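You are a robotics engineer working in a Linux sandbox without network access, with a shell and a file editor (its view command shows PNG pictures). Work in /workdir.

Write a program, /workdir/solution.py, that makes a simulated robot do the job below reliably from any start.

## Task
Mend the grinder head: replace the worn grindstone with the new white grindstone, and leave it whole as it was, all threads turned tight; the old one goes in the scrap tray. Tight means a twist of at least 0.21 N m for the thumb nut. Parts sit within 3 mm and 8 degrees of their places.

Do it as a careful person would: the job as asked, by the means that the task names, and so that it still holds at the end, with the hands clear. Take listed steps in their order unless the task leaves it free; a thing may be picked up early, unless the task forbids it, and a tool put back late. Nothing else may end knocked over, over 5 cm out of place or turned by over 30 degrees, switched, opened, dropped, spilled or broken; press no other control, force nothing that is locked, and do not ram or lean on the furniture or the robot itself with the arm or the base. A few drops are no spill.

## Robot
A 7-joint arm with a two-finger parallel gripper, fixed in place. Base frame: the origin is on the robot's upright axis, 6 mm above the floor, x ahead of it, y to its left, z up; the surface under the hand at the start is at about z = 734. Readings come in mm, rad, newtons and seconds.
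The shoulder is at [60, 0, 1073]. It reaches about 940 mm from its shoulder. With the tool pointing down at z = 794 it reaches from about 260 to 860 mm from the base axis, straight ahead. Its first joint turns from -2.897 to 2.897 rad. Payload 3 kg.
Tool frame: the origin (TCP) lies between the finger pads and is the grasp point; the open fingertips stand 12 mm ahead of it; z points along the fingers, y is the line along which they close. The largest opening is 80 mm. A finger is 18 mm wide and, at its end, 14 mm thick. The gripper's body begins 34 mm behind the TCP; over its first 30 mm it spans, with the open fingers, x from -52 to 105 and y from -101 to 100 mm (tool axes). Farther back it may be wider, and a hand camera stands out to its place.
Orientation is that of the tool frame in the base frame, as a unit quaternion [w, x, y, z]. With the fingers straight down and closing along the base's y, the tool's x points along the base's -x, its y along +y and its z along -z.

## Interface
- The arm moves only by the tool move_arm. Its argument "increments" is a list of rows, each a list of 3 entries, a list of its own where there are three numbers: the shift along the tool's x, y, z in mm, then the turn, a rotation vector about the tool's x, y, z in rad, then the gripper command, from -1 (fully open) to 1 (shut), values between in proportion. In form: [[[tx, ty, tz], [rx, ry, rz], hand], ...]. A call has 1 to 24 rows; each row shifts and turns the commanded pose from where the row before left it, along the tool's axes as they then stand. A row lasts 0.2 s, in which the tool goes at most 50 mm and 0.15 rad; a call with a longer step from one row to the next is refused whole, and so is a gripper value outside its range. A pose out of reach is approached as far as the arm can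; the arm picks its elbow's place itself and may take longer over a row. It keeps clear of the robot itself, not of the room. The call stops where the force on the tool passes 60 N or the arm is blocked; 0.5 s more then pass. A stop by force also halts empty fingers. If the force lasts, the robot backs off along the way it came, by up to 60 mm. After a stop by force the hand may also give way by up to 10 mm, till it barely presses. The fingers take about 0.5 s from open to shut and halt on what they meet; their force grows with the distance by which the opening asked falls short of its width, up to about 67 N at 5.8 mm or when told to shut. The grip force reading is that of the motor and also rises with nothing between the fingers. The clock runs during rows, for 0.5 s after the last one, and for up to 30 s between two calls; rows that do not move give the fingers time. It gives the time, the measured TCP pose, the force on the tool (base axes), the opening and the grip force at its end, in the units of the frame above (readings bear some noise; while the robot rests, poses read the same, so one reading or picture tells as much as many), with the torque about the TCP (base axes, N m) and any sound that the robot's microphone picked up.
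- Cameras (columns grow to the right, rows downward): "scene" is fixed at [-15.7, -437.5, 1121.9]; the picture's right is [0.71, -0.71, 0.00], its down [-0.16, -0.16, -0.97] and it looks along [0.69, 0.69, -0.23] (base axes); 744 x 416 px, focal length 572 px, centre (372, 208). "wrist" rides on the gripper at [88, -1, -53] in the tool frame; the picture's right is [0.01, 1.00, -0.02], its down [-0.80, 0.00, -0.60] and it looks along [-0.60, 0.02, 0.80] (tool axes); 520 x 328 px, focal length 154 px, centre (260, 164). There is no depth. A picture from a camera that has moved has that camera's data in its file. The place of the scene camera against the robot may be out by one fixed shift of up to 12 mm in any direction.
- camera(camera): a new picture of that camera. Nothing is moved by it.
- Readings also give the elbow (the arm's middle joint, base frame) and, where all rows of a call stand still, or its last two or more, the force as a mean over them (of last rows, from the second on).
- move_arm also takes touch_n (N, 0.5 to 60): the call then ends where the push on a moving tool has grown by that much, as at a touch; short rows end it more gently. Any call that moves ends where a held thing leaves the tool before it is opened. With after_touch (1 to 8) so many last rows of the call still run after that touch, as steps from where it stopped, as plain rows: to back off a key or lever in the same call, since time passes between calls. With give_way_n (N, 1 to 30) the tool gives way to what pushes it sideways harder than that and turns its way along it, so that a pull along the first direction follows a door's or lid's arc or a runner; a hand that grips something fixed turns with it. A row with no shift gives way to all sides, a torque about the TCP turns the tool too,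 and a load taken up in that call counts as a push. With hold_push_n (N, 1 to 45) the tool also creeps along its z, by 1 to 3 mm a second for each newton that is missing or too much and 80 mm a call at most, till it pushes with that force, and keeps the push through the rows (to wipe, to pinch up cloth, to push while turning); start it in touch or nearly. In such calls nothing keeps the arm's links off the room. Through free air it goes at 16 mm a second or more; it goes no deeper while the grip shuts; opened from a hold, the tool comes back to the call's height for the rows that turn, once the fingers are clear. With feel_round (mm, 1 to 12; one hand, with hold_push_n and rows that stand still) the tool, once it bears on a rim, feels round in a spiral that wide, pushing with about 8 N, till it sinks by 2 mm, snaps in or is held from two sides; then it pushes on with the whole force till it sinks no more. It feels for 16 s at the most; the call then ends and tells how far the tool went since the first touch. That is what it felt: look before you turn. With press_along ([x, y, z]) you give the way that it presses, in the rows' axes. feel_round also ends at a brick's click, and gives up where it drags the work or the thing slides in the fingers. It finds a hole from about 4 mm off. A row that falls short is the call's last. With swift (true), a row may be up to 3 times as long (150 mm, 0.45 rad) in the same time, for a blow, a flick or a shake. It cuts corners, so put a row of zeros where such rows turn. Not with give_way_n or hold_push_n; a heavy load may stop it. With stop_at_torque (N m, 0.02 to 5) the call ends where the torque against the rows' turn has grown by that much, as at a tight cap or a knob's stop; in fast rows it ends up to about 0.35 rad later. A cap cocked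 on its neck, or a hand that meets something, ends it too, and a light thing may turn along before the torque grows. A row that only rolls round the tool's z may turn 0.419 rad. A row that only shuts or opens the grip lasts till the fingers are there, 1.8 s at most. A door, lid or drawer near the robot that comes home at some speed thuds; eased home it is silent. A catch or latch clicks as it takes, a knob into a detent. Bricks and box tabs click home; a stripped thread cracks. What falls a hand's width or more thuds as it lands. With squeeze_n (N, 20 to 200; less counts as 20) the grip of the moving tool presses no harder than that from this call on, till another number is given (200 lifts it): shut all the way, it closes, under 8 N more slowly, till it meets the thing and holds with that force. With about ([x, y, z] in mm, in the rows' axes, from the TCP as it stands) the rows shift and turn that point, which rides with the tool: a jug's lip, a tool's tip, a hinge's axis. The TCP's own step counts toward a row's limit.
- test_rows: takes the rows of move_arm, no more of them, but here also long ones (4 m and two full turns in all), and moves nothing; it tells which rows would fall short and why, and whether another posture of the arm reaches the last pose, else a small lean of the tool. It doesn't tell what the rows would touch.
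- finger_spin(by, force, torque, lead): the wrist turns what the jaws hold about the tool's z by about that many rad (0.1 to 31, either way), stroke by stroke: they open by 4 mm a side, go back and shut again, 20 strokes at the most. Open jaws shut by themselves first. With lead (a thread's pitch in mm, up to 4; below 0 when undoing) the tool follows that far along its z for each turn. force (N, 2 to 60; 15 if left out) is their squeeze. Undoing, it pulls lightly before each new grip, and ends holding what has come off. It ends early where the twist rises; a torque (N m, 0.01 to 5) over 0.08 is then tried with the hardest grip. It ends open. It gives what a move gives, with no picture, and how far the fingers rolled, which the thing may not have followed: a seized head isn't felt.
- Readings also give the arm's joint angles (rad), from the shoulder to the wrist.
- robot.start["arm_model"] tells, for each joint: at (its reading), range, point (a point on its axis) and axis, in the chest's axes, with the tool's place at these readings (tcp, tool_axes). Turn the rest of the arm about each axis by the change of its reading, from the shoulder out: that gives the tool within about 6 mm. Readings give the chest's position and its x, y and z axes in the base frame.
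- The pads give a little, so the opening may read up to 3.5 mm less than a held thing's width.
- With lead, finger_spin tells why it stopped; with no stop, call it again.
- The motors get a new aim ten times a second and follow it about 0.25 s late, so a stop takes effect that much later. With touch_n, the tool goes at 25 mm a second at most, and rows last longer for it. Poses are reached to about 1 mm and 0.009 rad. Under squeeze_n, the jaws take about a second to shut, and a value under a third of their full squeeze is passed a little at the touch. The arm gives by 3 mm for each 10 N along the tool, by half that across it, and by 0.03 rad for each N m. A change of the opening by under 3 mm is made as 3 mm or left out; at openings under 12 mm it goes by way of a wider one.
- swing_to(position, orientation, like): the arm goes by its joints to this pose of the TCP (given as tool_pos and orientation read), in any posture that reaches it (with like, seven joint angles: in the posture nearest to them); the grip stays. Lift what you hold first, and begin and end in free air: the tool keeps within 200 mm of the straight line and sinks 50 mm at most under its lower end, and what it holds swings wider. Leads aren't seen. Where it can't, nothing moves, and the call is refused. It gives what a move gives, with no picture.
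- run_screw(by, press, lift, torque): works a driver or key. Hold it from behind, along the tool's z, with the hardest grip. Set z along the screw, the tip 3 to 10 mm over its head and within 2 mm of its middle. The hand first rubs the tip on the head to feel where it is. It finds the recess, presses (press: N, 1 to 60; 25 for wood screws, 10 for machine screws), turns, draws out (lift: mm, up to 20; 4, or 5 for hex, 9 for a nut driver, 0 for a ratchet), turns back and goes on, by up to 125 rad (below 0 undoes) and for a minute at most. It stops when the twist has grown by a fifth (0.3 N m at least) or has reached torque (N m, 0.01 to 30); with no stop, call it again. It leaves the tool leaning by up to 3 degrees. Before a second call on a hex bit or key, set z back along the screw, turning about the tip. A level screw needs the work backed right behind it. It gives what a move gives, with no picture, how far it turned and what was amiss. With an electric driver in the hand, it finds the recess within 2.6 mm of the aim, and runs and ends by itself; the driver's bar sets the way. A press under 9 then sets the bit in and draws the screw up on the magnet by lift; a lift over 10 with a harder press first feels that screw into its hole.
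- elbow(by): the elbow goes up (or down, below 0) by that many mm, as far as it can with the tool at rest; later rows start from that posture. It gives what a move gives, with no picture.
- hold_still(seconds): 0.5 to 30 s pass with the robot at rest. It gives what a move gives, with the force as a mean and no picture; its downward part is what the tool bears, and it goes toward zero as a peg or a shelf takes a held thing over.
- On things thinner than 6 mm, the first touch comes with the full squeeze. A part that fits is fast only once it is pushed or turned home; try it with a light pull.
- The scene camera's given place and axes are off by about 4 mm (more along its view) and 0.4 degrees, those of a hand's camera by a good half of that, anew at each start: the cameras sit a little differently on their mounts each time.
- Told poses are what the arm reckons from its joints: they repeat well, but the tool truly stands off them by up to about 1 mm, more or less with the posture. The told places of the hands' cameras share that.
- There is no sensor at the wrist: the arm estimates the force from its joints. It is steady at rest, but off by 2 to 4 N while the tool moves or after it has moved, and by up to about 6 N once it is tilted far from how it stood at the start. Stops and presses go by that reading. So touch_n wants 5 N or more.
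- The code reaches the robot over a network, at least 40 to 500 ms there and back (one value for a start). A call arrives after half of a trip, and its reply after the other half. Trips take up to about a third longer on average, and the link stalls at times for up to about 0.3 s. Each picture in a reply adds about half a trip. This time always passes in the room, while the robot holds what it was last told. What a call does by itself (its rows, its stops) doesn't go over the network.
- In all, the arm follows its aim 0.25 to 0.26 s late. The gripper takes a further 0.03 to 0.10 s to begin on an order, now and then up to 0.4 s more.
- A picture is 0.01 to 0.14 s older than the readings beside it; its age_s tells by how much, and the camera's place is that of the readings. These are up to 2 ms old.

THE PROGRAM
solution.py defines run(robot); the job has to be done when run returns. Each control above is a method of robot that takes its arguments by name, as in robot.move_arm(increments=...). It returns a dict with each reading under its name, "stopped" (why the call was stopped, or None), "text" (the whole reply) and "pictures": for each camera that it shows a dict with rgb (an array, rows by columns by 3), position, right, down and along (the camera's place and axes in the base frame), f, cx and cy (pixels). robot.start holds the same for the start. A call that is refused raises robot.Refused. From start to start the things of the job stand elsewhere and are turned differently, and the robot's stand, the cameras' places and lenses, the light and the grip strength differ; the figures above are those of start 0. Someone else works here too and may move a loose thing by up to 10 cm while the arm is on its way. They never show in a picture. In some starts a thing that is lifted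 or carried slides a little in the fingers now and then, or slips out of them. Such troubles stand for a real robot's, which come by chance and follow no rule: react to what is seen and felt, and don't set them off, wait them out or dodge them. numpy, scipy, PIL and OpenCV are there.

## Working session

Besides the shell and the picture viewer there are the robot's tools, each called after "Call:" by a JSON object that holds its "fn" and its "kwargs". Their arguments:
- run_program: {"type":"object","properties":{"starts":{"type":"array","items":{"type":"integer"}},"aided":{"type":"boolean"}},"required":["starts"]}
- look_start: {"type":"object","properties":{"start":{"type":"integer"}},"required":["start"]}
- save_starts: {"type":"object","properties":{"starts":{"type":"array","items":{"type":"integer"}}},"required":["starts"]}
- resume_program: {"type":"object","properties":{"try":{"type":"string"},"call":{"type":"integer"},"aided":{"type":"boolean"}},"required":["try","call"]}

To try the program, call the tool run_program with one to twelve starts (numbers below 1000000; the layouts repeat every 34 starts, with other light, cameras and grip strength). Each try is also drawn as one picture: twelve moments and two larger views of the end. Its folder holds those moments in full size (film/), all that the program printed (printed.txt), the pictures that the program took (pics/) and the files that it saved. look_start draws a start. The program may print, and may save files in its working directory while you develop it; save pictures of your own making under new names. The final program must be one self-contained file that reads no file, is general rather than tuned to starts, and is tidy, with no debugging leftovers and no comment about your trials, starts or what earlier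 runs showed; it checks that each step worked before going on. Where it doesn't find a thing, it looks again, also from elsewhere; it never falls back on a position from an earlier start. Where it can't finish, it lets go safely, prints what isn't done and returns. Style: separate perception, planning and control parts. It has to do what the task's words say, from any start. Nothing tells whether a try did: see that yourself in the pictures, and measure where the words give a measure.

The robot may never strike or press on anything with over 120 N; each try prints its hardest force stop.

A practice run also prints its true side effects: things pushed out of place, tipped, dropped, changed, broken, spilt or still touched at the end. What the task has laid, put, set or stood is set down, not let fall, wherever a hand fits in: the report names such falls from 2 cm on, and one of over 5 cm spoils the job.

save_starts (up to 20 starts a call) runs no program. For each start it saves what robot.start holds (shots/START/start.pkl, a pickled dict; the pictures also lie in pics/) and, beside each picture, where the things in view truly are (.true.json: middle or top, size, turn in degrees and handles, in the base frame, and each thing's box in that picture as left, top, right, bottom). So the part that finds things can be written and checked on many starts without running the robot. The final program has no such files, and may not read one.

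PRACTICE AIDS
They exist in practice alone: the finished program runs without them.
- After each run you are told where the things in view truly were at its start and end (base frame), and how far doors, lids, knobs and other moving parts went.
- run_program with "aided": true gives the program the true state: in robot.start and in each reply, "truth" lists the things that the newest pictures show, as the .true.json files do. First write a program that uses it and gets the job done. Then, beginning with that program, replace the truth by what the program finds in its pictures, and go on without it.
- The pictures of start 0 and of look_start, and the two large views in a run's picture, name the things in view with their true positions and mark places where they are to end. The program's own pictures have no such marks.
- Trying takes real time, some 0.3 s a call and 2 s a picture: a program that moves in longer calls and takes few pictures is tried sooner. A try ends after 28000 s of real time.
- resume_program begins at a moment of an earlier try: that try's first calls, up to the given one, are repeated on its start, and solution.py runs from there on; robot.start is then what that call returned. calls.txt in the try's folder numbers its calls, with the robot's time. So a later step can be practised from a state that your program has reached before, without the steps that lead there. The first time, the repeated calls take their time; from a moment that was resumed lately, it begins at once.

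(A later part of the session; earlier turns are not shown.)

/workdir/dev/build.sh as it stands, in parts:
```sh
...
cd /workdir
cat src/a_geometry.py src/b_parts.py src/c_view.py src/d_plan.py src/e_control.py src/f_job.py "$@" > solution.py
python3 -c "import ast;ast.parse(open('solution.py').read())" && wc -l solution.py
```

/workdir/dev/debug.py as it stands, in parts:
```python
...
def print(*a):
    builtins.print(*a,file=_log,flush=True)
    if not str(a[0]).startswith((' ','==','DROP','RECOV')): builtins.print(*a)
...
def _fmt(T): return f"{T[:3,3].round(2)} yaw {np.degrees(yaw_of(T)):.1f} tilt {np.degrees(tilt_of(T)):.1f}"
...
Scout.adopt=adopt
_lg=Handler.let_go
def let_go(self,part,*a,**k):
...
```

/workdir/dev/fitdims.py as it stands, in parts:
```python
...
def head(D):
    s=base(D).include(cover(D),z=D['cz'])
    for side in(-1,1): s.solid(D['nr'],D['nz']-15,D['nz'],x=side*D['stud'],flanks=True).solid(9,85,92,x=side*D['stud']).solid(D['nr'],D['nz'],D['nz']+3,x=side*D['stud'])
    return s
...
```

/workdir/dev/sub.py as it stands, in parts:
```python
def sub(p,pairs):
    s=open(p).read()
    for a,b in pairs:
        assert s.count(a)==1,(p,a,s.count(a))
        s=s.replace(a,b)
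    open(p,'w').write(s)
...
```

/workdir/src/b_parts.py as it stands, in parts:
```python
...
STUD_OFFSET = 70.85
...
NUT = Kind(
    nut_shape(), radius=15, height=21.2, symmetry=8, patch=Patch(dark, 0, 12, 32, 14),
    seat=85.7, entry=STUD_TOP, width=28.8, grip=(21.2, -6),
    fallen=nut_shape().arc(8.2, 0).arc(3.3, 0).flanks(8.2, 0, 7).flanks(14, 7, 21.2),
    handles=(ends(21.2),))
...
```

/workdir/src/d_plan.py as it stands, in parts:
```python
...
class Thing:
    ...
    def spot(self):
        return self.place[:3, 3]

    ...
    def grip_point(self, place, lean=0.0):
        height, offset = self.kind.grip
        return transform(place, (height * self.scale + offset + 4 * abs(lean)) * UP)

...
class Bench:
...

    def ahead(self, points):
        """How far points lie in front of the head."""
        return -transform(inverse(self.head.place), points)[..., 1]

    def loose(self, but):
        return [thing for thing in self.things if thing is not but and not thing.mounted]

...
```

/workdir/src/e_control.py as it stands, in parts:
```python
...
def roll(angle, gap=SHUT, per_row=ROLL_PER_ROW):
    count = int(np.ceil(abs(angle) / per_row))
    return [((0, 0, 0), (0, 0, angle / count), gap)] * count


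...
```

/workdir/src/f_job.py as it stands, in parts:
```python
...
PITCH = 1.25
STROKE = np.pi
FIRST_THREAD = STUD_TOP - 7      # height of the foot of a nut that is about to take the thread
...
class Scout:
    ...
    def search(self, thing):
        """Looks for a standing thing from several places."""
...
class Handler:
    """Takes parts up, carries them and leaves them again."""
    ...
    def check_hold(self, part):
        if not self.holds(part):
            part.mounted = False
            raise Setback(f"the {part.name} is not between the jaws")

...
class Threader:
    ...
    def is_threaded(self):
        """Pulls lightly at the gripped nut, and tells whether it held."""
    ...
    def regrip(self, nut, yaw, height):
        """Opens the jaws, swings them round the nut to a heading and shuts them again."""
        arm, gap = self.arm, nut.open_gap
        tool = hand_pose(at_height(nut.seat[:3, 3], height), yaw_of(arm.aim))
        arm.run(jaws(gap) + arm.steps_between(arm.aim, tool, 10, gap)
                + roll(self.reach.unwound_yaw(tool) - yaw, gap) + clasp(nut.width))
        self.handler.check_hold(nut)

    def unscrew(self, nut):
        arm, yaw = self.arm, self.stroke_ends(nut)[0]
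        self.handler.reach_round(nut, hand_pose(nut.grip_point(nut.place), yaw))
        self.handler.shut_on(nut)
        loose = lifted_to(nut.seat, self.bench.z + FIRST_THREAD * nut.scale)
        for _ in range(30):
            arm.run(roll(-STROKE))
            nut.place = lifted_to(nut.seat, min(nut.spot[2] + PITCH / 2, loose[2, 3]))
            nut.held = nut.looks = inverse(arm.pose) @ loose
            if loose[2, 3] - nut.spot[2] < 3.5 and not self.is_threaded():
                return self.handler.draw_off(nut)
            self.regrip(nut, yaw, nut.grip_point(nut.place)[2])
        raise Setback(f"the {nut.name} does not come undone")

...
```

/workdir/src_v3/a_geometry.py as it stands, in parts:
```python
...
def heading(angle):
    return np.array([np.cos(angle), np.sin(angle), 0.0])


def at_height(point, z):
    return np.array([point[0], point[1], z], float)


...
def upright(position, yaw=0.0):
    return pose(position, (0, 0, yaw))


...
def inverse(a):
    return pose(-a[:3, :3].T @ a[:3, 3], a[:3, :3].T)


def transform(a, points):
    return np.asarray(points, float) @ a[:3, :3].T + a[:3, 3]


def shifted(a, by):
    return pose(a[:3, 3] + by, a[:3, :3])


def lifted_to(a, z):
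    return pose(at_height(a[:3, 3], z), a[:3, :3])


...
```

```bash
cd /workdir && cat > dev/twist.py <<'EOF'
import re,sys,glob,numpy as np
for run in sorted(glob.glob(sys.argv[1])):
    txt=open(run+'/log.txt').read(); out=[]
    for seg in txt.split('== screw_on')[1:]:
        L=[(m.group(1),float(m.group(2))) for m in re.finditer(r'#\d+ t\S+ (\w+) n\d+ .*?Mz(\S+)',seg.split('LETGO')[0])]
        idle=[z for n,z in L if n=='screw_on']; t=[z for n,z in L if n=='tighten']
        after=re.search(r'LETGO.*\n.*Mz(\S+)',seg)
        out.append(f"strokes {len(idle)-1} steps {len(t)} idle {np.median(idle) if idle else 0:.2f} last {t[-3:]} open {after and after.group(1)}")
    print(run[5:],' || '.join(out))
EOF
python3 dev/twist.py 'runs/02[678]*'; awk '/== screw_on/{c++} c==1' runs/028_start53/log.txt | head -120 | awk '{print $3,$4,$7,$8,$(NF>20?13:NF-1),$(NF>20?14:NF),(NF>20?"STOP":"")}' | paste - - - | head -50
```

```text
026_start34 strokes 14 steps 6 idle -0.02 last [0.7, 0.93, 0.84] open 0.01 || strokes 14 steps 9 idle 0.01 last [0.93, 0.63, 1.22] open -0.01
026_start35 strokes 15 steps 4 idle 0.07 last [0.89, 0.52, 1.2] open 0.12 || strokes 15 steps 6 idle 0.03 last [1.02, 1.1, 0.83] open 0.12
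026_start36 strokes 14 steps 6 idle 0.05 last [0.51, 0.7, 0.6] open 0.12 || strokes 14 steps 4 idle 0.03 last [0.64, 0.76, 0.86] open 0.09
026_start37 strokes 13 steps 6 idle -0.07 last [0.64, 0.64, 0.67] open -0.1 || strokes 13 steps 5 idle -0.02 last [0.6, 0.72, 0.76] open -0.12
026_start38 strokes 13 steps 5 idle 0.11 last [0.57, 0.68, 0.85] open 0.26 || strokes 13 steps 4 idle 0.09 last [0.63, 0.69, 0.87] open 0.11
026_start39 strokes 13 steps 9 idle 0.07 last [0.95, 1.4, 1.01] open 0.16 || strokes 13 steps 31 idle 0.04 last [0.64, 0.5, 1.22] open 0.3
026_start40 strokes 14 steps 5 idle -0.03 last [0.65, 0.51, 0.87] open 0.16 || strokes 14 steps 27 idle 0.04 last [0.82, 0.69, 0.71] open 0.18
026_start41 
027_start41 strokes 12 steps 6 idle 0.03 last [0.72, 0.84, 1.02] open 0.09 || strokes 12 steps 3 idle 0.04 last [0.56, 0.86, 0.73] open 0.07
027_start42 strokes 11 steps 25 idle -0.09 last [0.4, 0.59, 0.71] open -0.03 || strokes 12 steps 22 idle -0.11 last [1.16, 1.16, 1.07] open -0.01
027_start43 strokes 13 steps 8 idle -0.04 last [0.52, 0.82, 0.61] open -0.04 || strokes 13 steps 6 idle -0.04 last [0.45, 0.72, 0.39] open -0.04
027_start44 strokes 12 steps 6 idle -0.11 last [0.62, 0.8, 0.59] open -0.1 || strokes 12 steps 23 idle -0.11 last [0.42, 0.86, 0.44] open -0.03
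027_start45 strokes 12 steps 5 idle 0.02 last [0.62, 0.58, 0.63] open -0.01 || strokes 12 steps 5 idle -0.06 last [0.53, 0.36, 0.75] open -0.07
027_start46 strokes 11 steps 6 idle 0.05 last [0.86, 0.81, 0.69] open 0.06 || strokes 11 steps 3 idle -0.01 last [0.46, 0.78, 0.46] open -0.01
027_start47 strokes 15 steps 37 idle -0.18 last [0.38, 0.59, 0.64] open -0.14 || strokes 15 steps 3 idle -0.18 last [0.59, 0.41, 0.24] open -0.07
027_start48 strokes 15 steps 5 idle -0.04 last [0.4, 0.63, 0.62] open -0.06 || strokes 15 steps 6 idle -0.04 last [0.72, 0.64, 0.79] open -0.08
027_start49 strokes 11 steps 4 idle -0.13 last [0.62, 0.83, 0.82] open -0.07 || strokes 11 steps 4 idle -0.03 last [0.94, 0.7, 0.88] open 0.14
027_start50 
028_start50 strokes 12 steps 8 idle 0.00 last [0.8, 1.18, 0.89] open 0.0 || strokes 12 steps 11 idle 0.00 last [0.71, 1.45, 1.31] open -0.06
028_start51 strokes 14 steps 4 idle -0.03 last [0.63, 0.51, 0.71] open -0.03 || strokes 14 steps 3 idle -0.01 last [0.47, 0.51, 0.65] open -0.03
028_start52 strokes 13 steps 3 idle -0.05 last [0.52, 0.66, 0.74] open 0.04 || strokes 13 steps 3 idle -0.04 last [0.54, 0.61, 0.63] open 0.01
028_start53 strokes 13 steps 6 idle 0.08 last [0.58, 0.77, 0.97] open -0.01 || strokes 13 steps 105 idle 0.06 last [0.65, 0.51, 0.68] open -0.04
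028_start54 strokes 11 steps 3 idle -0.06 last [0.82, 0.83, 0.75] open -0.04 || strokes 13 steps 6 idle -0.03 last [0.42, 0.58, 0.61] open -0.08
028_start55 strokes 13 steps 45 idle -0.04 last [0.64, 0.73, 0.85] open -0.06 || strokes 13 steps 37 idle -0.04 last [0.72, 0.74, 0.99] open -0.05
028_start56 strokes 13 steps 44 idle -0.11 last [0.52, 0.56, 0.33] open -0.11 || strokes 13 steps 4 idle -0.12 last [0.45, 0.52, 0.52] open -0.23
028_start57 strokes 12 steps 6 idle -0.06 last [0.67, 0.75, 0.84] open -0.11 || strokes 12 steps 8 idle -0.05 last [0.9, 0.86, 1.0] open 0.0
028_start58 strokes 14 steps 62 idle -0.04 last [0.65, 0.51, 0.74] open -0.13 || strokes 14 steps 25 idle -0.04 last [0.68, 0.62, 1.02] open 0.07
028_start59 strokes 16 steps 3 idle 0.06 last [0.71, 0.75, 0.6] open 0.08 || strokes 15 steps 24 idle 0.11 last [0.79, 0.79, 0.75] open 0.19
thumb nut)   call 209 	carry n11 859.1] y162.9 Mz0.08 g28.3/68.1 	v037 ['update_hold']   v037 ['update_hold'] 
q 0.6 0.34 -0.11 -0.15 0.33] 	thumb nut 845. ] tilt 0.0 	slide_on n2 851.3] y162.9 Mz0.17 g28.3/68.2 
slide_on n6 847.2] y162.8 Mz0.06 g28.3/68.1 STOP	slide_on n2 854.3] y162.8 Mz-0.07 g28.3/67.9 	v038 ['update_hold']   v038 ['update_hold'] 
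q 0.61 0.09 0.11 -0.68 0.45] 	thumb nut 840.2 ] tilt 0.0 	slide_on n1 851.4] y163.3 Mz0.16 g28.3/67.6 
slide_on n6 847.0] y163.3 Mz0.05 g28.3/67.8 STOP	slide_on n2 854.2] y163.3 Mz-0.08 g28.3/67.9 	v039 ['update_hold']   v039 ['update_hold'] 
q 0.61 0.14 0.03 -0.56 0.54] 	thumb nut 840.1 ] tilt 0.0 	slide_on n1 852.1] y162.9 Mz0.02 g28.3/68.8 
slide_on n6 847.5] y162.9 Mz0.19 g28.3/68.0 STOP	slide_on n2 854.0] y162.9 Mz0.07 g28.3/67.9 	v040 ['update_hold']   v040 ['update_hold'] 
q 0.6 0. 0.16] -0.58 0.56] 	thumb nut 839.9 ] tilt 0.1 	slide_on n1 851.5] y162.9 Mz0.28 g28.3/67.9 
slide_on n6 847.2] y162.9 Mz0.16 g28.3/67.7 STOP	slide_on n2 854.1] y162.9 Mz-0.04 g28.3/68.2 	v041 ['update_hold']   v041 ['update_hold'] 
q 0.62 0.04 0.23] -0.45 0.56] 	thumb nut 840. ] tilt 0.0 	slide_on n1 851.2] y163.4 Mz0.05 g28.3/68.0 
slide_on n6 846.2] y163.3 Mz0.09 g28.3/67.7 STOP	slide_on n2 854.9] y163.3 Mz0.09 g28.3/68.0 	v042 ['update_hold']   v042 ['update_hold'] 
q 0.6 0.13 0.22] 0.2 ] 	thumb nut 840.8 ] tilt 0.0 	slide_on n1 850.9] y162.9 Mz0.08 g28.3/67.6 
slide_on n6 845.8] y162.9 Mz0.12 g28.3/68.3 STOP	slide_on n2 854.1] y162.9 Mz-0.06 g28.3/67.9 	v043 ['update_hold']   v043 ['update_hold'] 
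q 0.61 0.27 -0.01 -0.32 0.53] 	thumb nut 840. ] tilt 0.0 	slide_on n1 851.2] y162.9 Mz0.12 g28.3/67.2 
slide_on n6 846.2] y162.9 Mz0.08 g28.3/67.9 STOP	slide_on n2 855.2] y162.9 Mz-0.17 g28.3/67.9 	v044 ['update_hold']   v044 ['update_hold'] 
q 0.61 0.04 0.02] 0.2 ] 	thumb nut 841.1 ] tilt 0.1 	slide_on n1 851.2] y162.9 Mz0.08 g28.3/68.3 
slide_on n6 847.1] y162.9 Mz0.07 g28.3/68.0 STOP	slide_on n2 854.3] y162.9 Mz-0.07 g28.3/67.8 	v045 ['update_hold']   v045 ['update_hold'] 
q 0.59 0.35 -0.12 -0.46 0.48] 	thumb nut 840.2 ] tilt 0.0 	slide_on n1 851.4] y163.2 Mz0.0 g28.3/67.8 
slide_on n6 847.4] y163.2 Mz-0.03 g28.3/67.8 STOP	slide_on n2 853.5] y163.2 Mz-0.07 g28.3/68.2 	v046 ['update_hold']   v046 ['update_hold'] 
q 0.6 0.32 -0.07 -0.23 0.53] 	thumb nut 839.4 ] tilt 0.3 	slide_on n1 851.9] y162.8 Mz-0.02 g28.3/68.0 
slide_on n6 847.3] y162.8 Mz0.18 g28.3/68.0 STOP	slide_on n2 853.6] y162.8 Mz-0.12 g28.3/67.8 	v047 ['update_hold']   v047 ['update_hold'] 
q 0.6 0.33 0.02 -0.06 0.15] 	thumb nut 839.5 ] tilt 0.3 	slide_on n1 851.8] y163.2 Mz-0.06 g28.3/68.3 
slide_on n6 847.1] y163.2 Mz0.02 g28.3/67.6 STOP	slide_on n2 854.1] y163.2 Mz0.03 g28.3/68.1 	v048 ['update_hold']   v048 ['update_hold'] 
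q 0.58 0.37 -0.08 -0.14 0.88] 	thumb nut 840. ] tilt 0.3 	slide_on n1 851.2] y162.8 Mz0.11 g28.3/67.5 
slide_on n6 847.2] y162.6 Mz0.02 g28.3/68.4 STOP	slide_on n2 853.9] y162.6 Mz-0.09 g28.3/68.9 	v049 ['update_hold']   v049 ['update_hold'] 
q 0.59 0.5 0.03 0.39 0.08] 	thumb nut 839.8 ] tilt 0.0 	slide_on n1 851.6] y163.1 Mz0.04 g28.3/68.0 
slide_on n6 847.4] y163.1 Mz0.1 g28.3/68.3 STOP	slide_on n2 854.4] y163.1 Mz-0.09 g28.3/67.9 	v050 ['update_hold']   v050 ['update_hold'] 
q 0.59 0.3 0.09 0. 0.65] 	thumb nut 840.3 ] tilt 0.1 	slide_on n1 850.8] y163.1 Mz0.07 g28.3/68.2 
slide_on n6 846.1] y163.1 Mz0.06 g28.3/67.9 STOP	slide_on n2 855.2] y163.1 Mz-0.06 g28.3/68.6 	v051 ['update_hold']   v051 ['update_hold'] 
q 0.6 0.44 -0.05 0.08 0.62] 	thumb nut 841.1 ] tilt 0.1 	slide_on n1 851.5] y163.1 Mz0.08 g28.3/67.7 
slide_on n6 845.0] y162.6 Mz0.04 g28.3/67.5 STOP	slide_on n2 855.2] y162.6 Mz-0.1 g28.3/68.6 	v052 ['update_hold']   v052 ['update_hold'] 
q 0.64 0.75 -0.03 1.29 0.15] 	thumb nut 841.1 ] tilt 0.0 	slide_on n1 851.5] y163.1 Mz0.05 g28.3/67.9 
slide_on n6 839.6] y163.2 Mz0.12 g28.3/67.7 STOP	screw_on n1 839.6] y163.2 Mz0.12 g28.3/67.9 	screw_on n23 838.9] y-17.1 Mz0.04 g28.3/68.4 
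is_threaded n1 838.9] y-17.0 Mz0.05 g28.3/68.0 	is_threaded n1 838.9] y-17.0 Mz0.05 g28.3/68.4 	regrip n12 837.9] y163.0 Mz0.11 g28.3/68.1 
screw_on n8 837.3] y-17.2 Mz-0.05 g28.3/67.7 	regrip n12 837.8] y163.0 Mz0.17 g28.3/67.6 	screw_on n8 837.2] y-17.6 Mz0.07 g28.3/67.9 
regrip n12 837.0] y162.9 Mz0.19 g28.3/68.0 	screw_on n8 836.5] y-17.4 Mz0.14 g28.3/67.5 	regrip n12 836.4] y163.0 Mz0.11 g28.3/67.9 
screw_on n8 835.8] y-17.6 Mz0.08 g28.3/67.9 	regrip n12 836.2] y162.9 Mz-0.06 g28.3/68.7 	screw_on n8 835.6] y-17.5 Mz0.08 g28.3/68.1 
regrip n12 835.0] y162.8 Mz-0.06 g28.3/68.5 	screw_on n8 834.6] y-17.2 Mz0.03 g28.3/68.1 	regrip n12 835.1] y162.6 Mz0.09 g28.3/67.8 
screw_on n8 834.4] y-17.7 Mz0.01 g28.3/68.0 	regrip n12 834.0] y162.9 Mz-0.01 g28.3/67.9 	screw_on n8 833.3] y-17.5 Mz0.05 g28.3/68.0 
regrip n12 833.4] y162.8 Mz0.06 g28.3/67.9 	screw_on n8 832.8] y-17.4 Mz0.12 g28.3/68.3 	regrip n12 833.0] y162.9 Mz0.08 g28.3/68.2 
```

```bash
cd /workdir && cat > dev/tries.py <<'EOF'
import re,sys,glob,numpy as np
for run in sorted(glob.glob(sys.argv[1])):
    txt=open(run+'/log.txt').read(); out=[]
    for seg in re.split(r'== (?:put_on|fasten)',txt)[1:]:
        out.append(seg[1:5]+':'+str(len(re.findall(r"picture v\d+ \['update_hold",seg))))
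    print(run[5:],*out)
EOF
python3 dev/tries.py 'runs/02[3678]*' | grep -E ':([2-9]|1[0-9])'; grep "HEAD" runs/028_start53/log.txt; awk '/== fasten/{c++} c==1' runs/028_start53/log.txt | grep -E "spot|standing|hold pick|slide_on n6|regrip|screw_on n|held" | cut -c1-110 | sed -n '1,8p;32,42p'; for r in 028_start53 028_start58 028_start55; do awk '/== screw_on/{c++; printf "\n"} c>=1 && /tighten n|screw_on n|regrip n/{for(i=1;i<=NF;i++) if($i~/^Mz/) printf "%s%s ",($3=="tighten"?"":substr($3,1,1)),substr($i,3)}' runs/$r/log.txt; done
```

```text
023_start30 whit:1 auge:1 uppe:1 cove:1 left:18 righ:1
023_start31 whit:1 auge:1 uppe:1 cove:1 left:18 righ:1
023_start33 whit:1 auge:1 uppe:1 cove:1 left:1 righ:5
026_start34 whit:1 auge:1 uppe:1 cove:1 left:1 righ:4
027_start48 whit:1 auge:1 uppe:1 cove:1 left:5 righ:1
027_start49 whit:1 auge:1 uppe:1 cove:1 left:1 righ:5
028_start51 whit:1 auge:1 uppe:3 cove:0 cove:1 left:1 righ:1
028_start53 whit:1 auge:1 uppe:1 cove:1 left:16 righ:1
028_start58 whit:1 auge:2 uppe:1 cove:1 left:1 righ:1
028_start59 whit:1 auge:1 uppe:5 cove:1 left:6 righ:5
   HEAD [540.88 586.16 728.89] yaw -44.6 tilt 0.0 0.982 q 0.63 mount [ 0.11 -0.46  3.59] [-5.22 -5.9   1.44] []
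   HEAD [537.75 584.72 731.98] yaw -43.9 tilt 0.0 0.9854 q 0.63 mount [ 1.77 -1.04 -0.88] [-5.07 -6.64  3.04] []
   HEAD [537.7  584.72 734.4 ] yaw -44.0 tilt 0.0 0.9735 q 0.62 mount [ 1.74 -0.29 -0.08] [-5.12 -6.23  2.48] []
   spot left thumb nut True [327.1  593.44 734.4 ] yaw -51.2 tilt 0.0 moved 1.5
   standing q 0.53 [327.2  592.85 733.97] yaw -49.4 tilt 0.0 moved [ 0.09 -0.59 -0.43]
   hold pick_f q 0.49 d [-0.37  0.06  0.16] rot deg [-0.   -1.56  0.03]
   held left thumb nut [487.76 633.19 845.  ] yaw -49.4 tilt 0.0
  #213 t411.2 slide_on n6 p[488.4, 633.3, 847.2] y162.8 l0 F[-0.4, 0.9, -0.3] Mz0.06 g28.3/68.1 stopped in row
   held left thumb nut [487.86 633.39 840.2 ] yaw -49.5 tilt 0.0
  #217 t414.6 slide_on n6 p[489.4, 633.2, 847.0] y163.3 l0 F[-2.3, 0.9, 0.8] Mz0.05 g28.3/67.8 stopped in row 
   held left thumb nut [489.06 632.69 840.1 ] yaw -48.9 tilt 0.0
   held left thumb nut [486.37 632.52 841.1 ] yaw -49.1 tilt 0.1
  #269 t459.0 slide_on n6 p[486.5, 631.8, 845.0] y162.6 l0 F[0.3, 2.0, -0.3] Mz0.04 g28.3/67.5 stopped in row 
   held left thumb nut [485.56 632.09 841.1 ] yaw -49.6 tilt 0.0
  #273 t462.9 slide_on n6 p[487.2, 631.5, 839.6] y163.2 l0 F[-0.8, 1.3, 0.6] Mz0.12 g28.3/67.7 stopped in row 
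  #274 t463.6 screw_on n1 p[487.2, 631.5, 839.6] y163.2 l0 F[-2.9, 0.6, 4.0] Mz0.12 g28.3/67.9 
  #275 t468.8 screw_on n23 p[487.9, 631.5, 838.9] y-17.1 l0 F[5.0, 4.4, 1.8] Mz0.04 g28.3/68.4 
  #278 t474.1 regrip n12 p[488.3, 631.2, 837.9] y163.0 l0 F[-2.6, -3.5, 1.1] Mz0.11 g28.3/68.1 
  #279 t476.2 screw_on n8 p[487.2, 631.6, 837.3] y-17.2 l0 F[-3.5, -7.8, 0.2] Mz-0.05 g28.3/67.7 
  #280 t480.5 regrip n12 p[487.7, 631.4, 837.8] y163.0 l0 F[-2.1, -3.3, 0.5] Mz0.17 g28.3/67.6 
  #281 t482.6 screw_on n8 p[487.7, 631.5, 837.2] y-17.6 l0 F[-4.2, -5.4, 0.5] Mz0.07 g28.3/67.9 
  #282 t486.9 regrip n12 p[487.8, 631.3, 837.0] y162.9 l0 F[-2.9, -5.0, 0.2] Mz0.19 g28.3/68.0 

s0.12 s0.04 r0.11 s-0.05 r0.17 s0.07 r0.19 s0.14 r0.11 s0.08 r-0.06 s0.08 r-0.06 s0.03 r0.09 s0.01 r-0.01 s0.05 r0.06 s0.12 r0.08 s0.1 r-0.02 s0.08 r0.1 s0.47 0.63 0.6 0.3 0.58 0.77 0.97 
s0.07 s0.04 r0.02 s-0.07 r0.05 s0.09 r-0.01 s-0.1 r-0.03 s0.07 0.02 -0.02 -0.01 0.05 0.03 0.0 0.11 0.11 0.04 0.01 0.21 0.17 0.06 0.14 0.06 0.04 0.12 0.14 0.09 -0.03 r-0.03 s-0.38 0.17 0.09 0.08 0.02 -0.05 -0.07 -0.02 0.01 0.01 -0.03 -0.06 0.08 0.12 0.12 -0.09 0.1 0.0 0.03 0.13 -0.06 r0.0 s0.01 r-0.08 s0.08 0.05 0.02 0.03 0.04 0.06 -0.03 0.0 -0.01 0.13 0.14 0.07 0.1 0.26 0.23 0.14 -0.08 -0.15 0.0 0.16 0.09 r-0.03 s0.11 r0.01 s-0.37 0.03 0.08 0.12 0.09 0.09 -0.05 0.03 0.0 0.09 -0.03 0.03 0.15 0.12 0.15 0.03 0.02 -0.04 -0.02 0.05 -0.02 r0.06 s0.06 r0.12 s0.06 0.07 -0.01 -0.07 0.02 0.04 0.11 0.0 0.13 0.1 -0.03 0.07 0.04 0.01 0.07 0.12 0.09 -0.02 -0.1 -0.06 0.1 r0.01 s0.19 0.35 0.39 0.65 0.51 0.68 
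s0.01 s-0.22 r-0.09 s-0.11 r-0.17 s-0.12 r-0.15 s0.19 r0.04 s-0.13 r-0.12 s0.06 r-0.2 s-0.01 -0.15 0.04 0.01 0.1 0.08 -0.04 0.08 0.02 -0.02 -0.09 -0.15 -0.04 0.1 0.17 0.0 -0.11 -0.08 -0.03 0.09 r-0.09 s-0.11 r0.03 s-0.06 r-0.22 s-0.07 -0.07 -0.21 -0.21 -0.21 -0.03 -0.09 0.12 0.01 0.1 -0.05 -0.19 -0.13 -0.05 -0.18 -0.18 -0.07 -0.14 0.07 0.03 -0.11 -0.13 -0.13 -0.06 -0.04 0.0 -0.05 -0.05 r0.03 s-0.04 r-0.15 s-0.04 r0.06 s0.06 r-0.22 s0.03 0.0 0.07 0.05 -0.14 -0.11 -0.11 -0.09 -0.23 0.0 0.13 0.22 0.5 0.35 0.65 0.51 0.74 
s-0.03 s-0.01 r-0.15 s-0.17 r-0.08 s0.0 r0.02 s0.0 r-0.1 s0.04 r0.03 s0.12 r-0.08 s-0.17 r-0.1 s-0.19 r-0.22 s-0.04 0.0 -0.14 -0.02 -0.02 -0.04 -0.04 -0.22 -0.04 0.0 -0.05 -0.17 -0.05 -0.14 -0.2 -0.14 -0.16 -0.16 0.01 -0.05 r0.02 s-0.02 r0.12 s-0.13 r-0.08 s-0.08 r-0.1 s-0.36 r-0.09 s-0.26 0.29 0.14 0.34 0.68 0.62 1.02 
s0.02 s0.01 r-0.01 s-0.11 r-0.09 s-0.03 r-0.11 s0.02 r-0.02 s-0.09 r-0.02 s-0.12 r-0.07 s-0.13 r0.02 s-0.04 r-0.18 s0.02 r-0.01 s0.04 r-0.15 s-0.11 r-0.25 s0.13 0.06 0.15 0.02 -0.01 0.01 0.08 0.09 0.04 -0.04 0.08 -0.05 -0.14 -0.16 -0.08 -0.11 -0.11 -0.09 -0.05 0.01 0.01 0.03 0.04 -0.04 0.0 0.08 0.11 -0.04 -0.03 -0.07 -0.01 0.01 0.09 0.02 0.02 0.04 0.11 0.15 0.06 0.02 -0.14 r-0.08 s-0.37 0.14 0.26 0.64 0.73 0.85 
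s-0.1 s-0.13 r-0.01 s-0.18 r-0.18 s0.08 r0.02 s-0.07 r-0.08 s-0.07 r-0.15 s-0.04 0.0 -0.11 -0.09 -0.13 -0.06 0.01 -0.04 -0.06 -0.05 -0.06 0.02 0.02 0.05 0.03 -0.09 -0.03 -0.04 -0.07 0.02 0.04 0.08 0.1 0.03 -0.08 -0.04 -0.07 -0.09 -0.03 -0.05 -0.01 -0.07 -0.11 -0.14 r-0.04 s0.11 r-0.06 s-0.05 r-0.08 s-0.01 r0.08 s-0.03 r-0.05 s-0.01 r-0.12 s0.08 r-0.01 s-0.54 0.21 0.72 0.74 0.99 
```

```bash
cd /workdir && cat > /tmp/e5.py <<'EOF'
exec(open('/workdir/dev/sub.py').read())
sub('src/d_plan.py',[
('''    def ahead(self, points):''','''    def align_with_studs(self):
        """Puts the seats on the shaft midway between the studs, and in line with them."""
        left, right = (nut.seat[:3, 3] for nut in self.nuts)
        yaw = np.arctan2(right[1] - left[1], right[0] - left[0])
        for part in (*self.stack, self.worn, self.white):
            part.seat = upright(at_height((left + right) / 2, part.seat[2, 3]), yaw)
            if part.mounted:
                part.place = part.seat

    def ahead(self, points):''')])
sub('src/f_job.py',[
('''        """Opens the jaws, swings them round the nut to a heading and shuts them again."""
''','''        """Opens the jaws, swings them round the nut to a heading and shuts them again.

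        Shutting draws the hand onto the stud's axis, which tells better where that is.
        """
'''),
('''        self.handler.check_hold(nut)

    def unscrew''','''        self.handler.check_hold(nut)
        across = heading(yaw + np.pi / 2)
        nut.seat = shifted(nut.seat, across * (across @ (arm.pose - nut.seat)[:3, 3]))
        self.bench.align_with_studs()

    def unscrew'''),
('''        loose = lifted_to(nut.seat, self.bench.z + FIRST_THREAD * nut.scale)
        for _ in range(30):
            arm.run(roll(-STROKE))
            nut.place = lifted_to(nut.seat, min(nut.spot[2] + PITCH / 2, loose[2, 3]))
            nut.held = nut.looks = inverse(arm.pose) @ loose
            if loose[2, 3] - nut.spot[2] < 3.5 and not self.is_threaded():
                return self.handler.draw_off(nut)
            self.regrip(nut, yaw, nut.grip_point(nut.place)[2])
''','''        loose = self.bench.z + FIRST_THREAD * nut.scale
        for stroke in range(30):
            arm.run(roll(-STROKE))
            nut.place = lifted_to(nut.seat, min(nut.spot[2] + PITCH / 2, loose))
            nut.held = nut.looks = inverse(arm.pose) @ lifted_to(nut.seat, loose)
            if loose - nut.spot[2] < 3.5 and not self.is_threaded():
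                return self.handler.draw_off(nut)
            for turn in (np.pi / 2, 0) if stroke < 2 else (0,):
                self.regrip(nut, yaw + turn, nut.grip_point(nut.place)[2])
''')])
sub('dev/debug.py',[("_lg=Handler.let_go","""_do=Handler.draw_off
def draw_off(self,part):
    if part.kind is NUT:
        b=self.bench; print('   STUD',part.name,part.seat[:2,3].round(2),'in head frame',transform(inverse(b.head.place),part.seat[:3,3])[:2].round(2),'nominal',round(STUD_OFFSET*part.scale,2),'seat',_fmt(b.white.seat))
    return _do(self,part)
Handler.draw_off=draw_off
_lg=Handler.let_go""")])
EOF
python3 /tmp/e5.py && dev/build.sh dev/debug.py
```

```text
2186 solution.py
```

Call:
{"fn": "run_program", "kwargs": {"starts": [53,60,61,62,63,64,65,66,67]}}

```text
start 53: the program ran to its end; ended at 792 s after 392 calls; force stops 0; side effects: none; picture: runs/029_start53/film.png
truly, at the start (base frame, mm): white grindstone middle [539.0, 366.0, 749.0], turned 95.0 degrees; feed auger middle [538.0, 584.0, 832.0], turned -43.0 degrees; upper grinding plate middle [538.0, 584.0, 814.0], turned -43.0 degrees; throat cover middle [538.0, 584.0, 836.0], turned -43.0 degrees; thumb nut middle [488.0, 631.0, 831.0], turned -91.0 degrees; thumb nut middle [589.0, 537.0, 829.0], turned -43.0 degrees; millhead scrap top [405.0, 725.0, 739.0], turned -44.0 degrees
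truly, at the end (base frame, mm): feed auger middle [539.0, 584.0, 832.0], turned -42.0 degrees; upper grinding plate middle [539.0, 585.0, 814.0], turned -43.0 degrees; throat cover middle [539.0, 584.0, 836.0], turned -43.0 degrees; thumb nut middle [488.0, 631.0, 829.0], turned -1.0 degrees; thumb nut middle [589.0, 537.0, 829.0], turned 50.0 degrees; worn grindstone middle [402.0, 714.0, 753.0], turned -84.0 degrees; millhead scrap top [406.0, 726.0, 739.0], turned -44.0 degrees; scrap tray middle [406.0, 726.0, 750.0], turned -44.0 degrees; leaflet middle [716.0, 763.0, 872.0], turned -47.0 degrees
!! SETBACK pick_from_table(upper plate) the upper plate is no longer where it was
The grinder head is mended.

start 60: the program ran to its end; ended at 758 s after 394 calls; force stops 0; side effects: none; picture: runs/029_start60/film.png
truly, at the start (base frame, mm): white grindstone middle [505.0, 463.0, 749.0], turned -173.0 degrees; upper grinding plate middle [424.0, 651.0, 815.0], turned -40.0 degrees; throat cover middle [424.0, 651.0, 837.0], turned -40.0 degrees; thumb nut middle [371.0, 696.0, 831.0], turned 93.0 degrees; thumb nut middle [478.0, 605.0, 831.0], turned 89.0 degrees; millhead scrap top [214.0, 781.0, 739.0], turned -56.0 degrees
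truly, at the end (base frame, mm): feed auger middle [424.0, 651.0, 834.0], turned -39.0 degrees; upper grinding plate middle [425.0, 651.0, 815.0], turned -40.0 degrees; throat cover middle [425.0, 651.0, 837.0], turned -41.0 degrees; thumb nut middle [371.0, 696.0, 831.0], turned 31.0 degrees; thumb nut middle [478.0, 605.0, 831.0], turned 29.0 degrees; worn grindstone middle [214.0, 783.0, 753.0], turned 15.0 degrees; millhead scrap top [214.0, 781.0, 739.0], turned -56.0 degrees; scrap tray middle [214.0, 781.0, 749.0], turned -56.0 degrees; leaflet middle [554.0, 848.0, 874.0], turned -51.0 degrees
!! SETBACK draw_off(worn grindstone) the worn grindstone is not between the jaws
!! SETBACK tip_up(worn grindstone) the arm was stopped on its way
The grinder head is mended.

start 61: the program ran to its end; ended at 747 s after 339 calls; force stops 0; side effects: none; picture: runs/029_start61/film.png
truly, at the start (base frame, mm): white grindstone middle [477.0, 400.0, 750.0], turned -158.0 degrees; feed auger middle [347.0, 583.0, 835.0], turned -2.0 degrees; upper grinding plate middle [347.0, 583.0, 817.0], turned -2.0 degrees; throat cover middle [347.0, 583.0, 839.0], turned -2.0 degrees; thumb nut middle [276.0, 585.0, 833.0], turned 160.0 degrees; thumb nut middle [417.0, 581.0, 832.0], turned -2.0 degrees
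truly, at the end (base frame, mm): feed auger middle [347.0, 584.0, 835.0], turned -2.0 degrees; upper grinding plate middle [347.0, 584.0, 817.0], turned -2.0 degrees; throat cover middle [347.0, 584.0, 839.0], turned -2.0 degrees; thumb nut middle [276.0, 585.0, 832.0], turned 69.0 degrees; thumb nut middle [417.0, 581.0, 832.0], turned 83.0 degrees; worn grindstone middle [147.0, 649.0, 755.0], turned -10.0 degrees; millhead scrap top [144.0, 658.0, 740.0], turned -29.0 degrees; scrap tray middle [144.0, 658.0, 752.0], turned -29.0 degrees
The grinder head is mended.

start 62: the program ran to its end; ended at 727 s after 333 calls; force stops 0; side effects: none; picture: runs/029_start62/film.png
truly, at the start (base frame, mm): white grindstone middle [532.0, 387.0, 748.0], turned 22.0 degrees; feed auger middle [565.0, 532.0, 833.0], turned -49.0 degrees; upper grinding plate middle [565.0, 532.0, 814.0], turned -49.0 degrees; throat cover middle [565.0, 532.0, 837.0], turned -49.0 degrees; thumb nut middle [518.0, 586.0, 830.0], turned -49.0 degrees; thumb nut middle [611.0, 478.0, 831.0], turned 72.0 degrees; millhead scrap top [395.0, 726.0, 737.0], turned -82.0 degrees
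truly, at the end (base frame, mm): feed auger middle [565.0, 533.0, 833.0], turned -50.0 degrees; upper grinding plate middle [565.0, 532.0, 814.0], turned -49.0 degrees; throat cover middle [565.0, 532.0, 837.0], turned -49.0 degrees; thumb nut middle [518.0, 586.0, 830.0], turned 84.0 degrees; thumb nut middle [611.0, 478.0, 830.0], turned 33.0 degrees; worn grindstone middle [396.0, 727.0, 751.0], turned -20.0 degrees; millhead scrap top [395.0, 726.0, 737.0], turned -82.0 degrees; scrap tray middle [395.0, 726.0, 748.0], turned -82.0 degrees
The grinder head is mended.

start 63: the program ran to its end; ended at 673 s after 308 calls; force stops 0; side effects: none; picture: runs/029_start63/film.png
truly, at the start (base frame, mm): white grindstone middle [614.0, 334.0, 749.0], turned -47.0 degrees; upper grinding plate middle [500.0, 547.0, 815.0], turned -45.0 degrees; throat cover middle [500.0, 547.0, 838.0], turned -45.0 degrees; thumb nut middle [450.0, 597.0, 834.0], turned 3.0 degrees; thumb nut middle [550.0, 497.0, 833.0], turned 6.0 degrees; millhead scrap top [363.0, 737.0, 739.0], turned -74.0 degrees
truly, at the end (base frame, mm): feed auger middle [500.0, 548.0, 834.0], turned -45.0 degrees; upper grinding plate middle [500.0, 547.0, 815.0], turned -45.0 degrees; throat cover middle [501.0, 547.0, 838.0], turned -45.0 degrees; thumb nut middle [450.0, 597.0, 831.0], turned -2.0 degrees; thumb nut middle [550.0, 497.0, 831.0], turned -16.0 degrees; worn grindstone middle [347.0, 731.0, 753.0], turned -25.0 degrees; millhead scrap top [363.0, 737.0, 739.0], turned -74.0 degrees; scrap tray middle [363.0, 737.0, 749.0], turned -74.0 degrees
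The grinder head is mended.

start 64: the program ran to its end; ended at 639 s after 319 calls; force stops 0; side effects: none; picture: runs/029_start64/film.png
truly, at the start (base frame, mm): white grindstone middle [661.0, 381.0, 750.0], turned -20.0 degrees; upper grinding plate middle [491.0, 574.0, 820.0], turned -44.0 degrees; throat cover middle [491.0, 574.0, 843.0], turned -44.0 degrees; thumb nut middle [438.0, 625.0, 836.0], turned -44.0 degrees; thumb nut middle [545.0, 523.0, 836.0], turned -44.0 degrees; millhead scrap top [277.0, 659.0, 739.0], turned -14.0 degrees
truly, at the end (base frame, mm): feed auger middle [491.0, 574.0, 839.0], turned -45.0 degrees; upper grinding plate middle [492.0, 574.0, 820.0], turned -44.0 degrees; throat cover middle [492.0, 574.0, 843.0], turned -44.0 degrees; thumb nut middle [438.0, 625.0, 836.0], turned 87.0 degrees; thumb nut middle [545.0, 523.0, 836.0], turned 89.0 degrees; worn grindstone middle [281.0, 655.0, 754.0], turned -14.0 degrees; millhead scrap top [277.0, 659.0, 739.0], turned -14.0 degrees; scrap tray middle [277.0, 659.0, 751.0], turned -14.0 degrees; leaflet middle [682.0, 722.0, 877.0], turned -54.0 degrees
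The grinder head is mended.

start 65: the program ran to its end; ended at 617 s after 288 calls; force stops 0; side effects: none; picture: runs/029_start65/film.png
truly, at the start (base frame, mm): white grindstone middle [451.0, 401.0, 750.0], turned -100.0 degrees; feed auger middle [411.0, 659.0, 838.0], turned -43.0 degrees; upper grinding plate middle [411.0, 659.0, 818.0], turned -43.0 degrees; throat cover middle [411.0, 659.0, 842.0], turned -43.0 degrees; thumb nut middle [358.0, 709.0, 836.0], turned -52.0 degrees; thumb nut middle [465.0, 609.0, 836.0], turned -88.0 degrees; millhead scrap top [193.0, 750.0, 739.0], turned -6.0 degrees
truly, at the end (base frame, mm): feed auger middle [412.0, 659.0, 838.0], turned -43.0 degrees; upper grinding plate middle [412.0, 660.0, 818.0], turned -43.0 degrees; throat cover middle [412.0, 659.0, 842.0], turned -43.0 degrees; thumb nut middle [358.0, 709.0, 835.0], turned -59.0 degrees; thumb nut middle [465.0, 609.0, 835.0], turned 75.0 degrees; worn grindstone middle [195.0, 752.0, 754.0], turned -6.0 degrees; millhead scrap top [193.0, 750.0, 739.0], turned -6.0 degrees; scrap tray middle [193.0, 750.0, 749.0], turned -6.0 degrees
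!! SETBACK carry(upper plate) the arm was stopped on its way
The grinder head is mended.

start 66: the program ran to its end; ended at 603 s after 276 calls; force stops 0; side effects: none; picture: runs/029_start66/film.png
truly, at the start (base frame, mm): white grindstone middle [522.0, 238.0, 748.0], turned 97.0 degrees; upper grinding plate middle [524.0, 498.0, 815.0], turned -50.0 degrees; throat cover middle [524.0, 498.0, 837.0], turned -50.0 degrees; thumb nut middle [479.0, 552.0, 830.0], turned -50.0 degrees; thumb nut middle [569.0, 443.0, 832.0], turned 96.0 degrees; millhead scrap top [349.0, 657.0, 738.0], turned -78.0 degrees
truly, at the end (base frame, mm): feed auger middle [524.0, 498.0, 833.0], turned -50.0 degrees; upper grinding plate middle [524.0, 497.0, 815.0], turned -50.0 degrees; throat cover middle [525.0, 497.0, 837.0], turned -50.0 degrees; thumb nut middle [479.0, 552.0, 830.0], turned 28.0 degrees; thumb nut middle [569.0, 443.0, 830.0], turned 1.0 degrees; worn grindstone middle [342.0, 646.0, 752.0], turned -18.0 degrees; millhead scrap top [349.0, 657.0, 738.0], turned -78.0 degrees; scrap tray middle [349.0, 657.0, 749.0], turned -78.0 degrees
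The grinder head is mended.

start 67: the program ran to its end; ended at 642 s after 282 calls; force stops 0; side effects: none; picture: runs/029_start67/film.png
truly, at the start (base frame, mm): white grindstone middle [349.0, 494.0, 757.0], turned 135.0 degrees; feed auger middle [372.0, 653.0, 846.0], turned -39.0 degrees; upper grinding plate middle [372.0, 653.0, 826.0], turned -39.0 degrees; throat cover middle [372.0, 653.0, 850.0], turned -39.0 degrees; thumb nut middle [315.0, 699.0, 845.0], turned -133.0 degrees; thumb nut middle [430.0, 606.0, 845.0], turned 177.0 degrees; millhead scrap top [169.0, 762.0, 746.0], turned -69.0 degrees
truly, at the end (base frame, mm): feed auger middle [373.0, 653.0, 846.0], turned -38.0 degrees; upper grinding plate middle [373.0, 653.0, 826.0], turned -39.0 degrees; throat cover middle [373.0, 653.0, 850.0], turned -39.0 degrees; thumb nut middle [315.0, 699.0, 843.0], turned 6.0 degrees; thumb nut middle [430.0, 606.0, 843.0], turned -29.0 degrees; worn grindstone middle [171.0, 758.0, 761.0], turned -9.0 degrees; millhead scrap top [169.0, 762.0, 746.0], turned -69.0 degrees; scrap tray middle [169.0, 762.0, 757.0], turned -69.0 degrees
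The grinder head is mended.
```

```bash
cd /workdir && python3 dev/tries.py 'runs/029*'; grep STUD runs/029*/log.txt | cut -c10-; python3 dev/twist.py 'runs/029*'
```

```text
029_start53 whit:1 auge:1 uppe:0 uppe:1 cove:1 left:5 righ:8
029_start60 whit:1 auge:1 uppe:1 cove:1 left:1 righ:8
029_start61 whit:1 auge:1 uppe:1 cove:1 left:5 righ:1
029_start62 whit:1 auge:1 uppe:1 cove:1 left:1 righ:1
029_start63 whit:1 auge:1 uppe:1 cove:1 left:1 righ:1
029_start64 whit:1 auge:1 uppe:1 cove:1 left:1 righ:1
029_start65 whit:1 auge:1 uppe:0 uppe:1 cove:1 left:1 righ:1
029_start66 whit:1 auge:1 uppe:1 cove:1 left:1 righ:1
029_start67 whit:1 auge:1 uppe:1 cove:1 left:1 righ:1
start53/log.txt:   STUD left thumb nut [487.7  631.47] in head frame [-68.36  -0.08] nominal 68.91 seat [537.79 584.54 786.73] yaw -43.1 tilt 0.0
start53/log.txt:   STUD right thumb nut [588.13 537.2 ] in head frame [69.38 -0.13] nominal 68.91 seat [537.92 584.34 786.73] yaw -43.2 tilt 0.0
start60/log.txt:   STUD left thumb nut [369.8 696.1] in head frame [-69.88  -0.47] nominal 70.3 seat [422.77 650.21 787.28] yaw -40.9 tilt 0.0
start60/log.txt:   STUD right thumb nut [476.89 605.48] in head frame [70.39  1.63] nominal 70.3 seat [423.35 650.79 787.28] yaw -40.2 tilt 0.0
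start61/log.txt:   STUD left thumb nut [275.6  586.02] in head frame [-70.57  -0.09] nominal 70.74 seat [346.23 584.05 790.02] yaw -1.6 tilt 0.0
start61/log.txt:   STUD right thumb nut [416.98 581.99] in head frame [70.87 -0.1 ] nominal 70.74 seat [346.29 584.   790.02] yaw -1.6 tilt 0.0
start62/log.txt:   STUD left thumb nut [517.95 586.1 ] in head frame [-71.45   0.31] nominal 71.35 seat [564.21 531.72 786.78] yaw -49.6 tilt 0.0
start62/log.txt:   STUD right thumb nut [610.61 477.85] in head frame [71.05  0.43] nominal 71.35 seat [564.28 531.98 786.78] yaw -49.4 tilt 0.0
start63/log.txt:   STUD left thumb nut [450.44 597.02] in head frame [-70.59  -0.45] nominal 70.79 seat [500.37 546.97 788.66] yaw -45.1 tilt 0.0
start63/log.txt:   STUD right thumb nut [550.47 497.01] in head frame [70.86  0.18] nominal 70.79 seat [500.46 547.02 788.66] yaw -45.0 tilt 0.0
start64/log.txt:   STUD left thumb nut [437.86 625.73] in head frame [-73.62  -0.32] nominal 73.84 seat [491.05 574.67 791.16] yaw -43.8 tilt 0.0
start64/log.txt:   STUD right thumb nut [544.2  523.36] in head frame [73.99 -0.21] nominal 73.84 seat [491.03 574.54 791.16] yaw -43.9 tilt 0.0
start65/log.txt:   STUD left thumb nut [357.72 709.29] in head frame [-73.24  -0.02] nominal 73.34 seat [411.22 659.19 790.89] yaw -43.1 tilt 0.0
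start65/log.txt:   STUD right thumb nut [464.73 609.49] in head frame [73.08  0.3 ] nominal 73.34 seat [411.23 659.39 790.89] yaw -43.0 tilt 0.0
start66/log.txt:   STUD left thumb nut [478.49 551.95] in head frame [-70.49  -0.65] nominal 70.74 seat [523.52 497.55 788.02] yaw -50.4 tilt 0.0
start66/log.txt:   STUD right thumb nut [569.25 443.76] in head frame [70.72  0.94] nominal 70.74 seat [523.87 497.86 788.02] yaw -50.0 tilt 0.0
start67/log.txt:   STUD left thumb nut [315.13 698.73] in head frame [-73.47  -0.28] nominal 73.84 seat [372.55 652.6  798.26] yaw -38.8 tilt 0.0
start67/log.txt:   STUD right thumb nut [429.68 606.2 ] in head frame [73.78 -0.38] nominal 73.84 seat [372.41 652.46 798.26] yaw -38.9 tilt 0.0
029_start53 strokes 13 steps 4 idle 0.06 last [0.85, 0.55, 0.89] open -0.12 || strokes 13 steps 26 idle 0.07 last [0.66, 1.08, 1.23] open 0.09
029_start60 strokes 11 steps 44 idle 0.03 last [0.5, 0.78, 0.7] open 0.02 || strokes 11 steps 3 idle 0.01 last [0.57, 0.63, 0.59] open -0.06
029_start61 strokes 11 steps 9 idle -0.04 last [0.55, 0.55, 0.66] open -0.15 || strokes 11 steps 39 idle 0.01 last [0.69, 0.45, 0.57] open -0.05
029_start62 strokes 15 steps 5 idle 0.15 last [0.68, 0.61, 0.99] open 0.07 || strokes 15 steps 5 idle 0.13 last [0.76, 0.64, 0.87] open 0.16
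029_start63 strokes 14 steps 5 idle -0.06 last [0.41, 0.47, 0.63] open -0.05 || strokes 15 steps 10 idle -0.11 last [0.87, 0.64, 1.12] open -0.17
029_start64 strokes 11 steps 32 idle 0.20 last [0.76, 0.78, 0.75] open 0.12 || strokes 11 steps 7 idle 0.21 last [0.7, 0.64, 1.02] open 0.25
029_start65 strokes 11 steps 5 idle -0.03 last [0.46, 0.59, 0.68] open -0.04 || strokes 11 steps 4 idle 0.01 last [0.7, 0.53, 0.81] open -0.17
029_start66 strokes 11 steps 5 idle -0.03 last [0.55, 0.64, 0.78] open -0.11 || strokes 11 steps 4 idle -0.10 last [0.41, 0.33, 0.92] open 0.05
029_start67 strokes 13 steps 7 idle 0.01 last [0.89, 0.78, 0.63] open 0.03 || strokes 13 steps 3 idle -0.04 last [0.4, 0.69, 0.63] open 0.08
```

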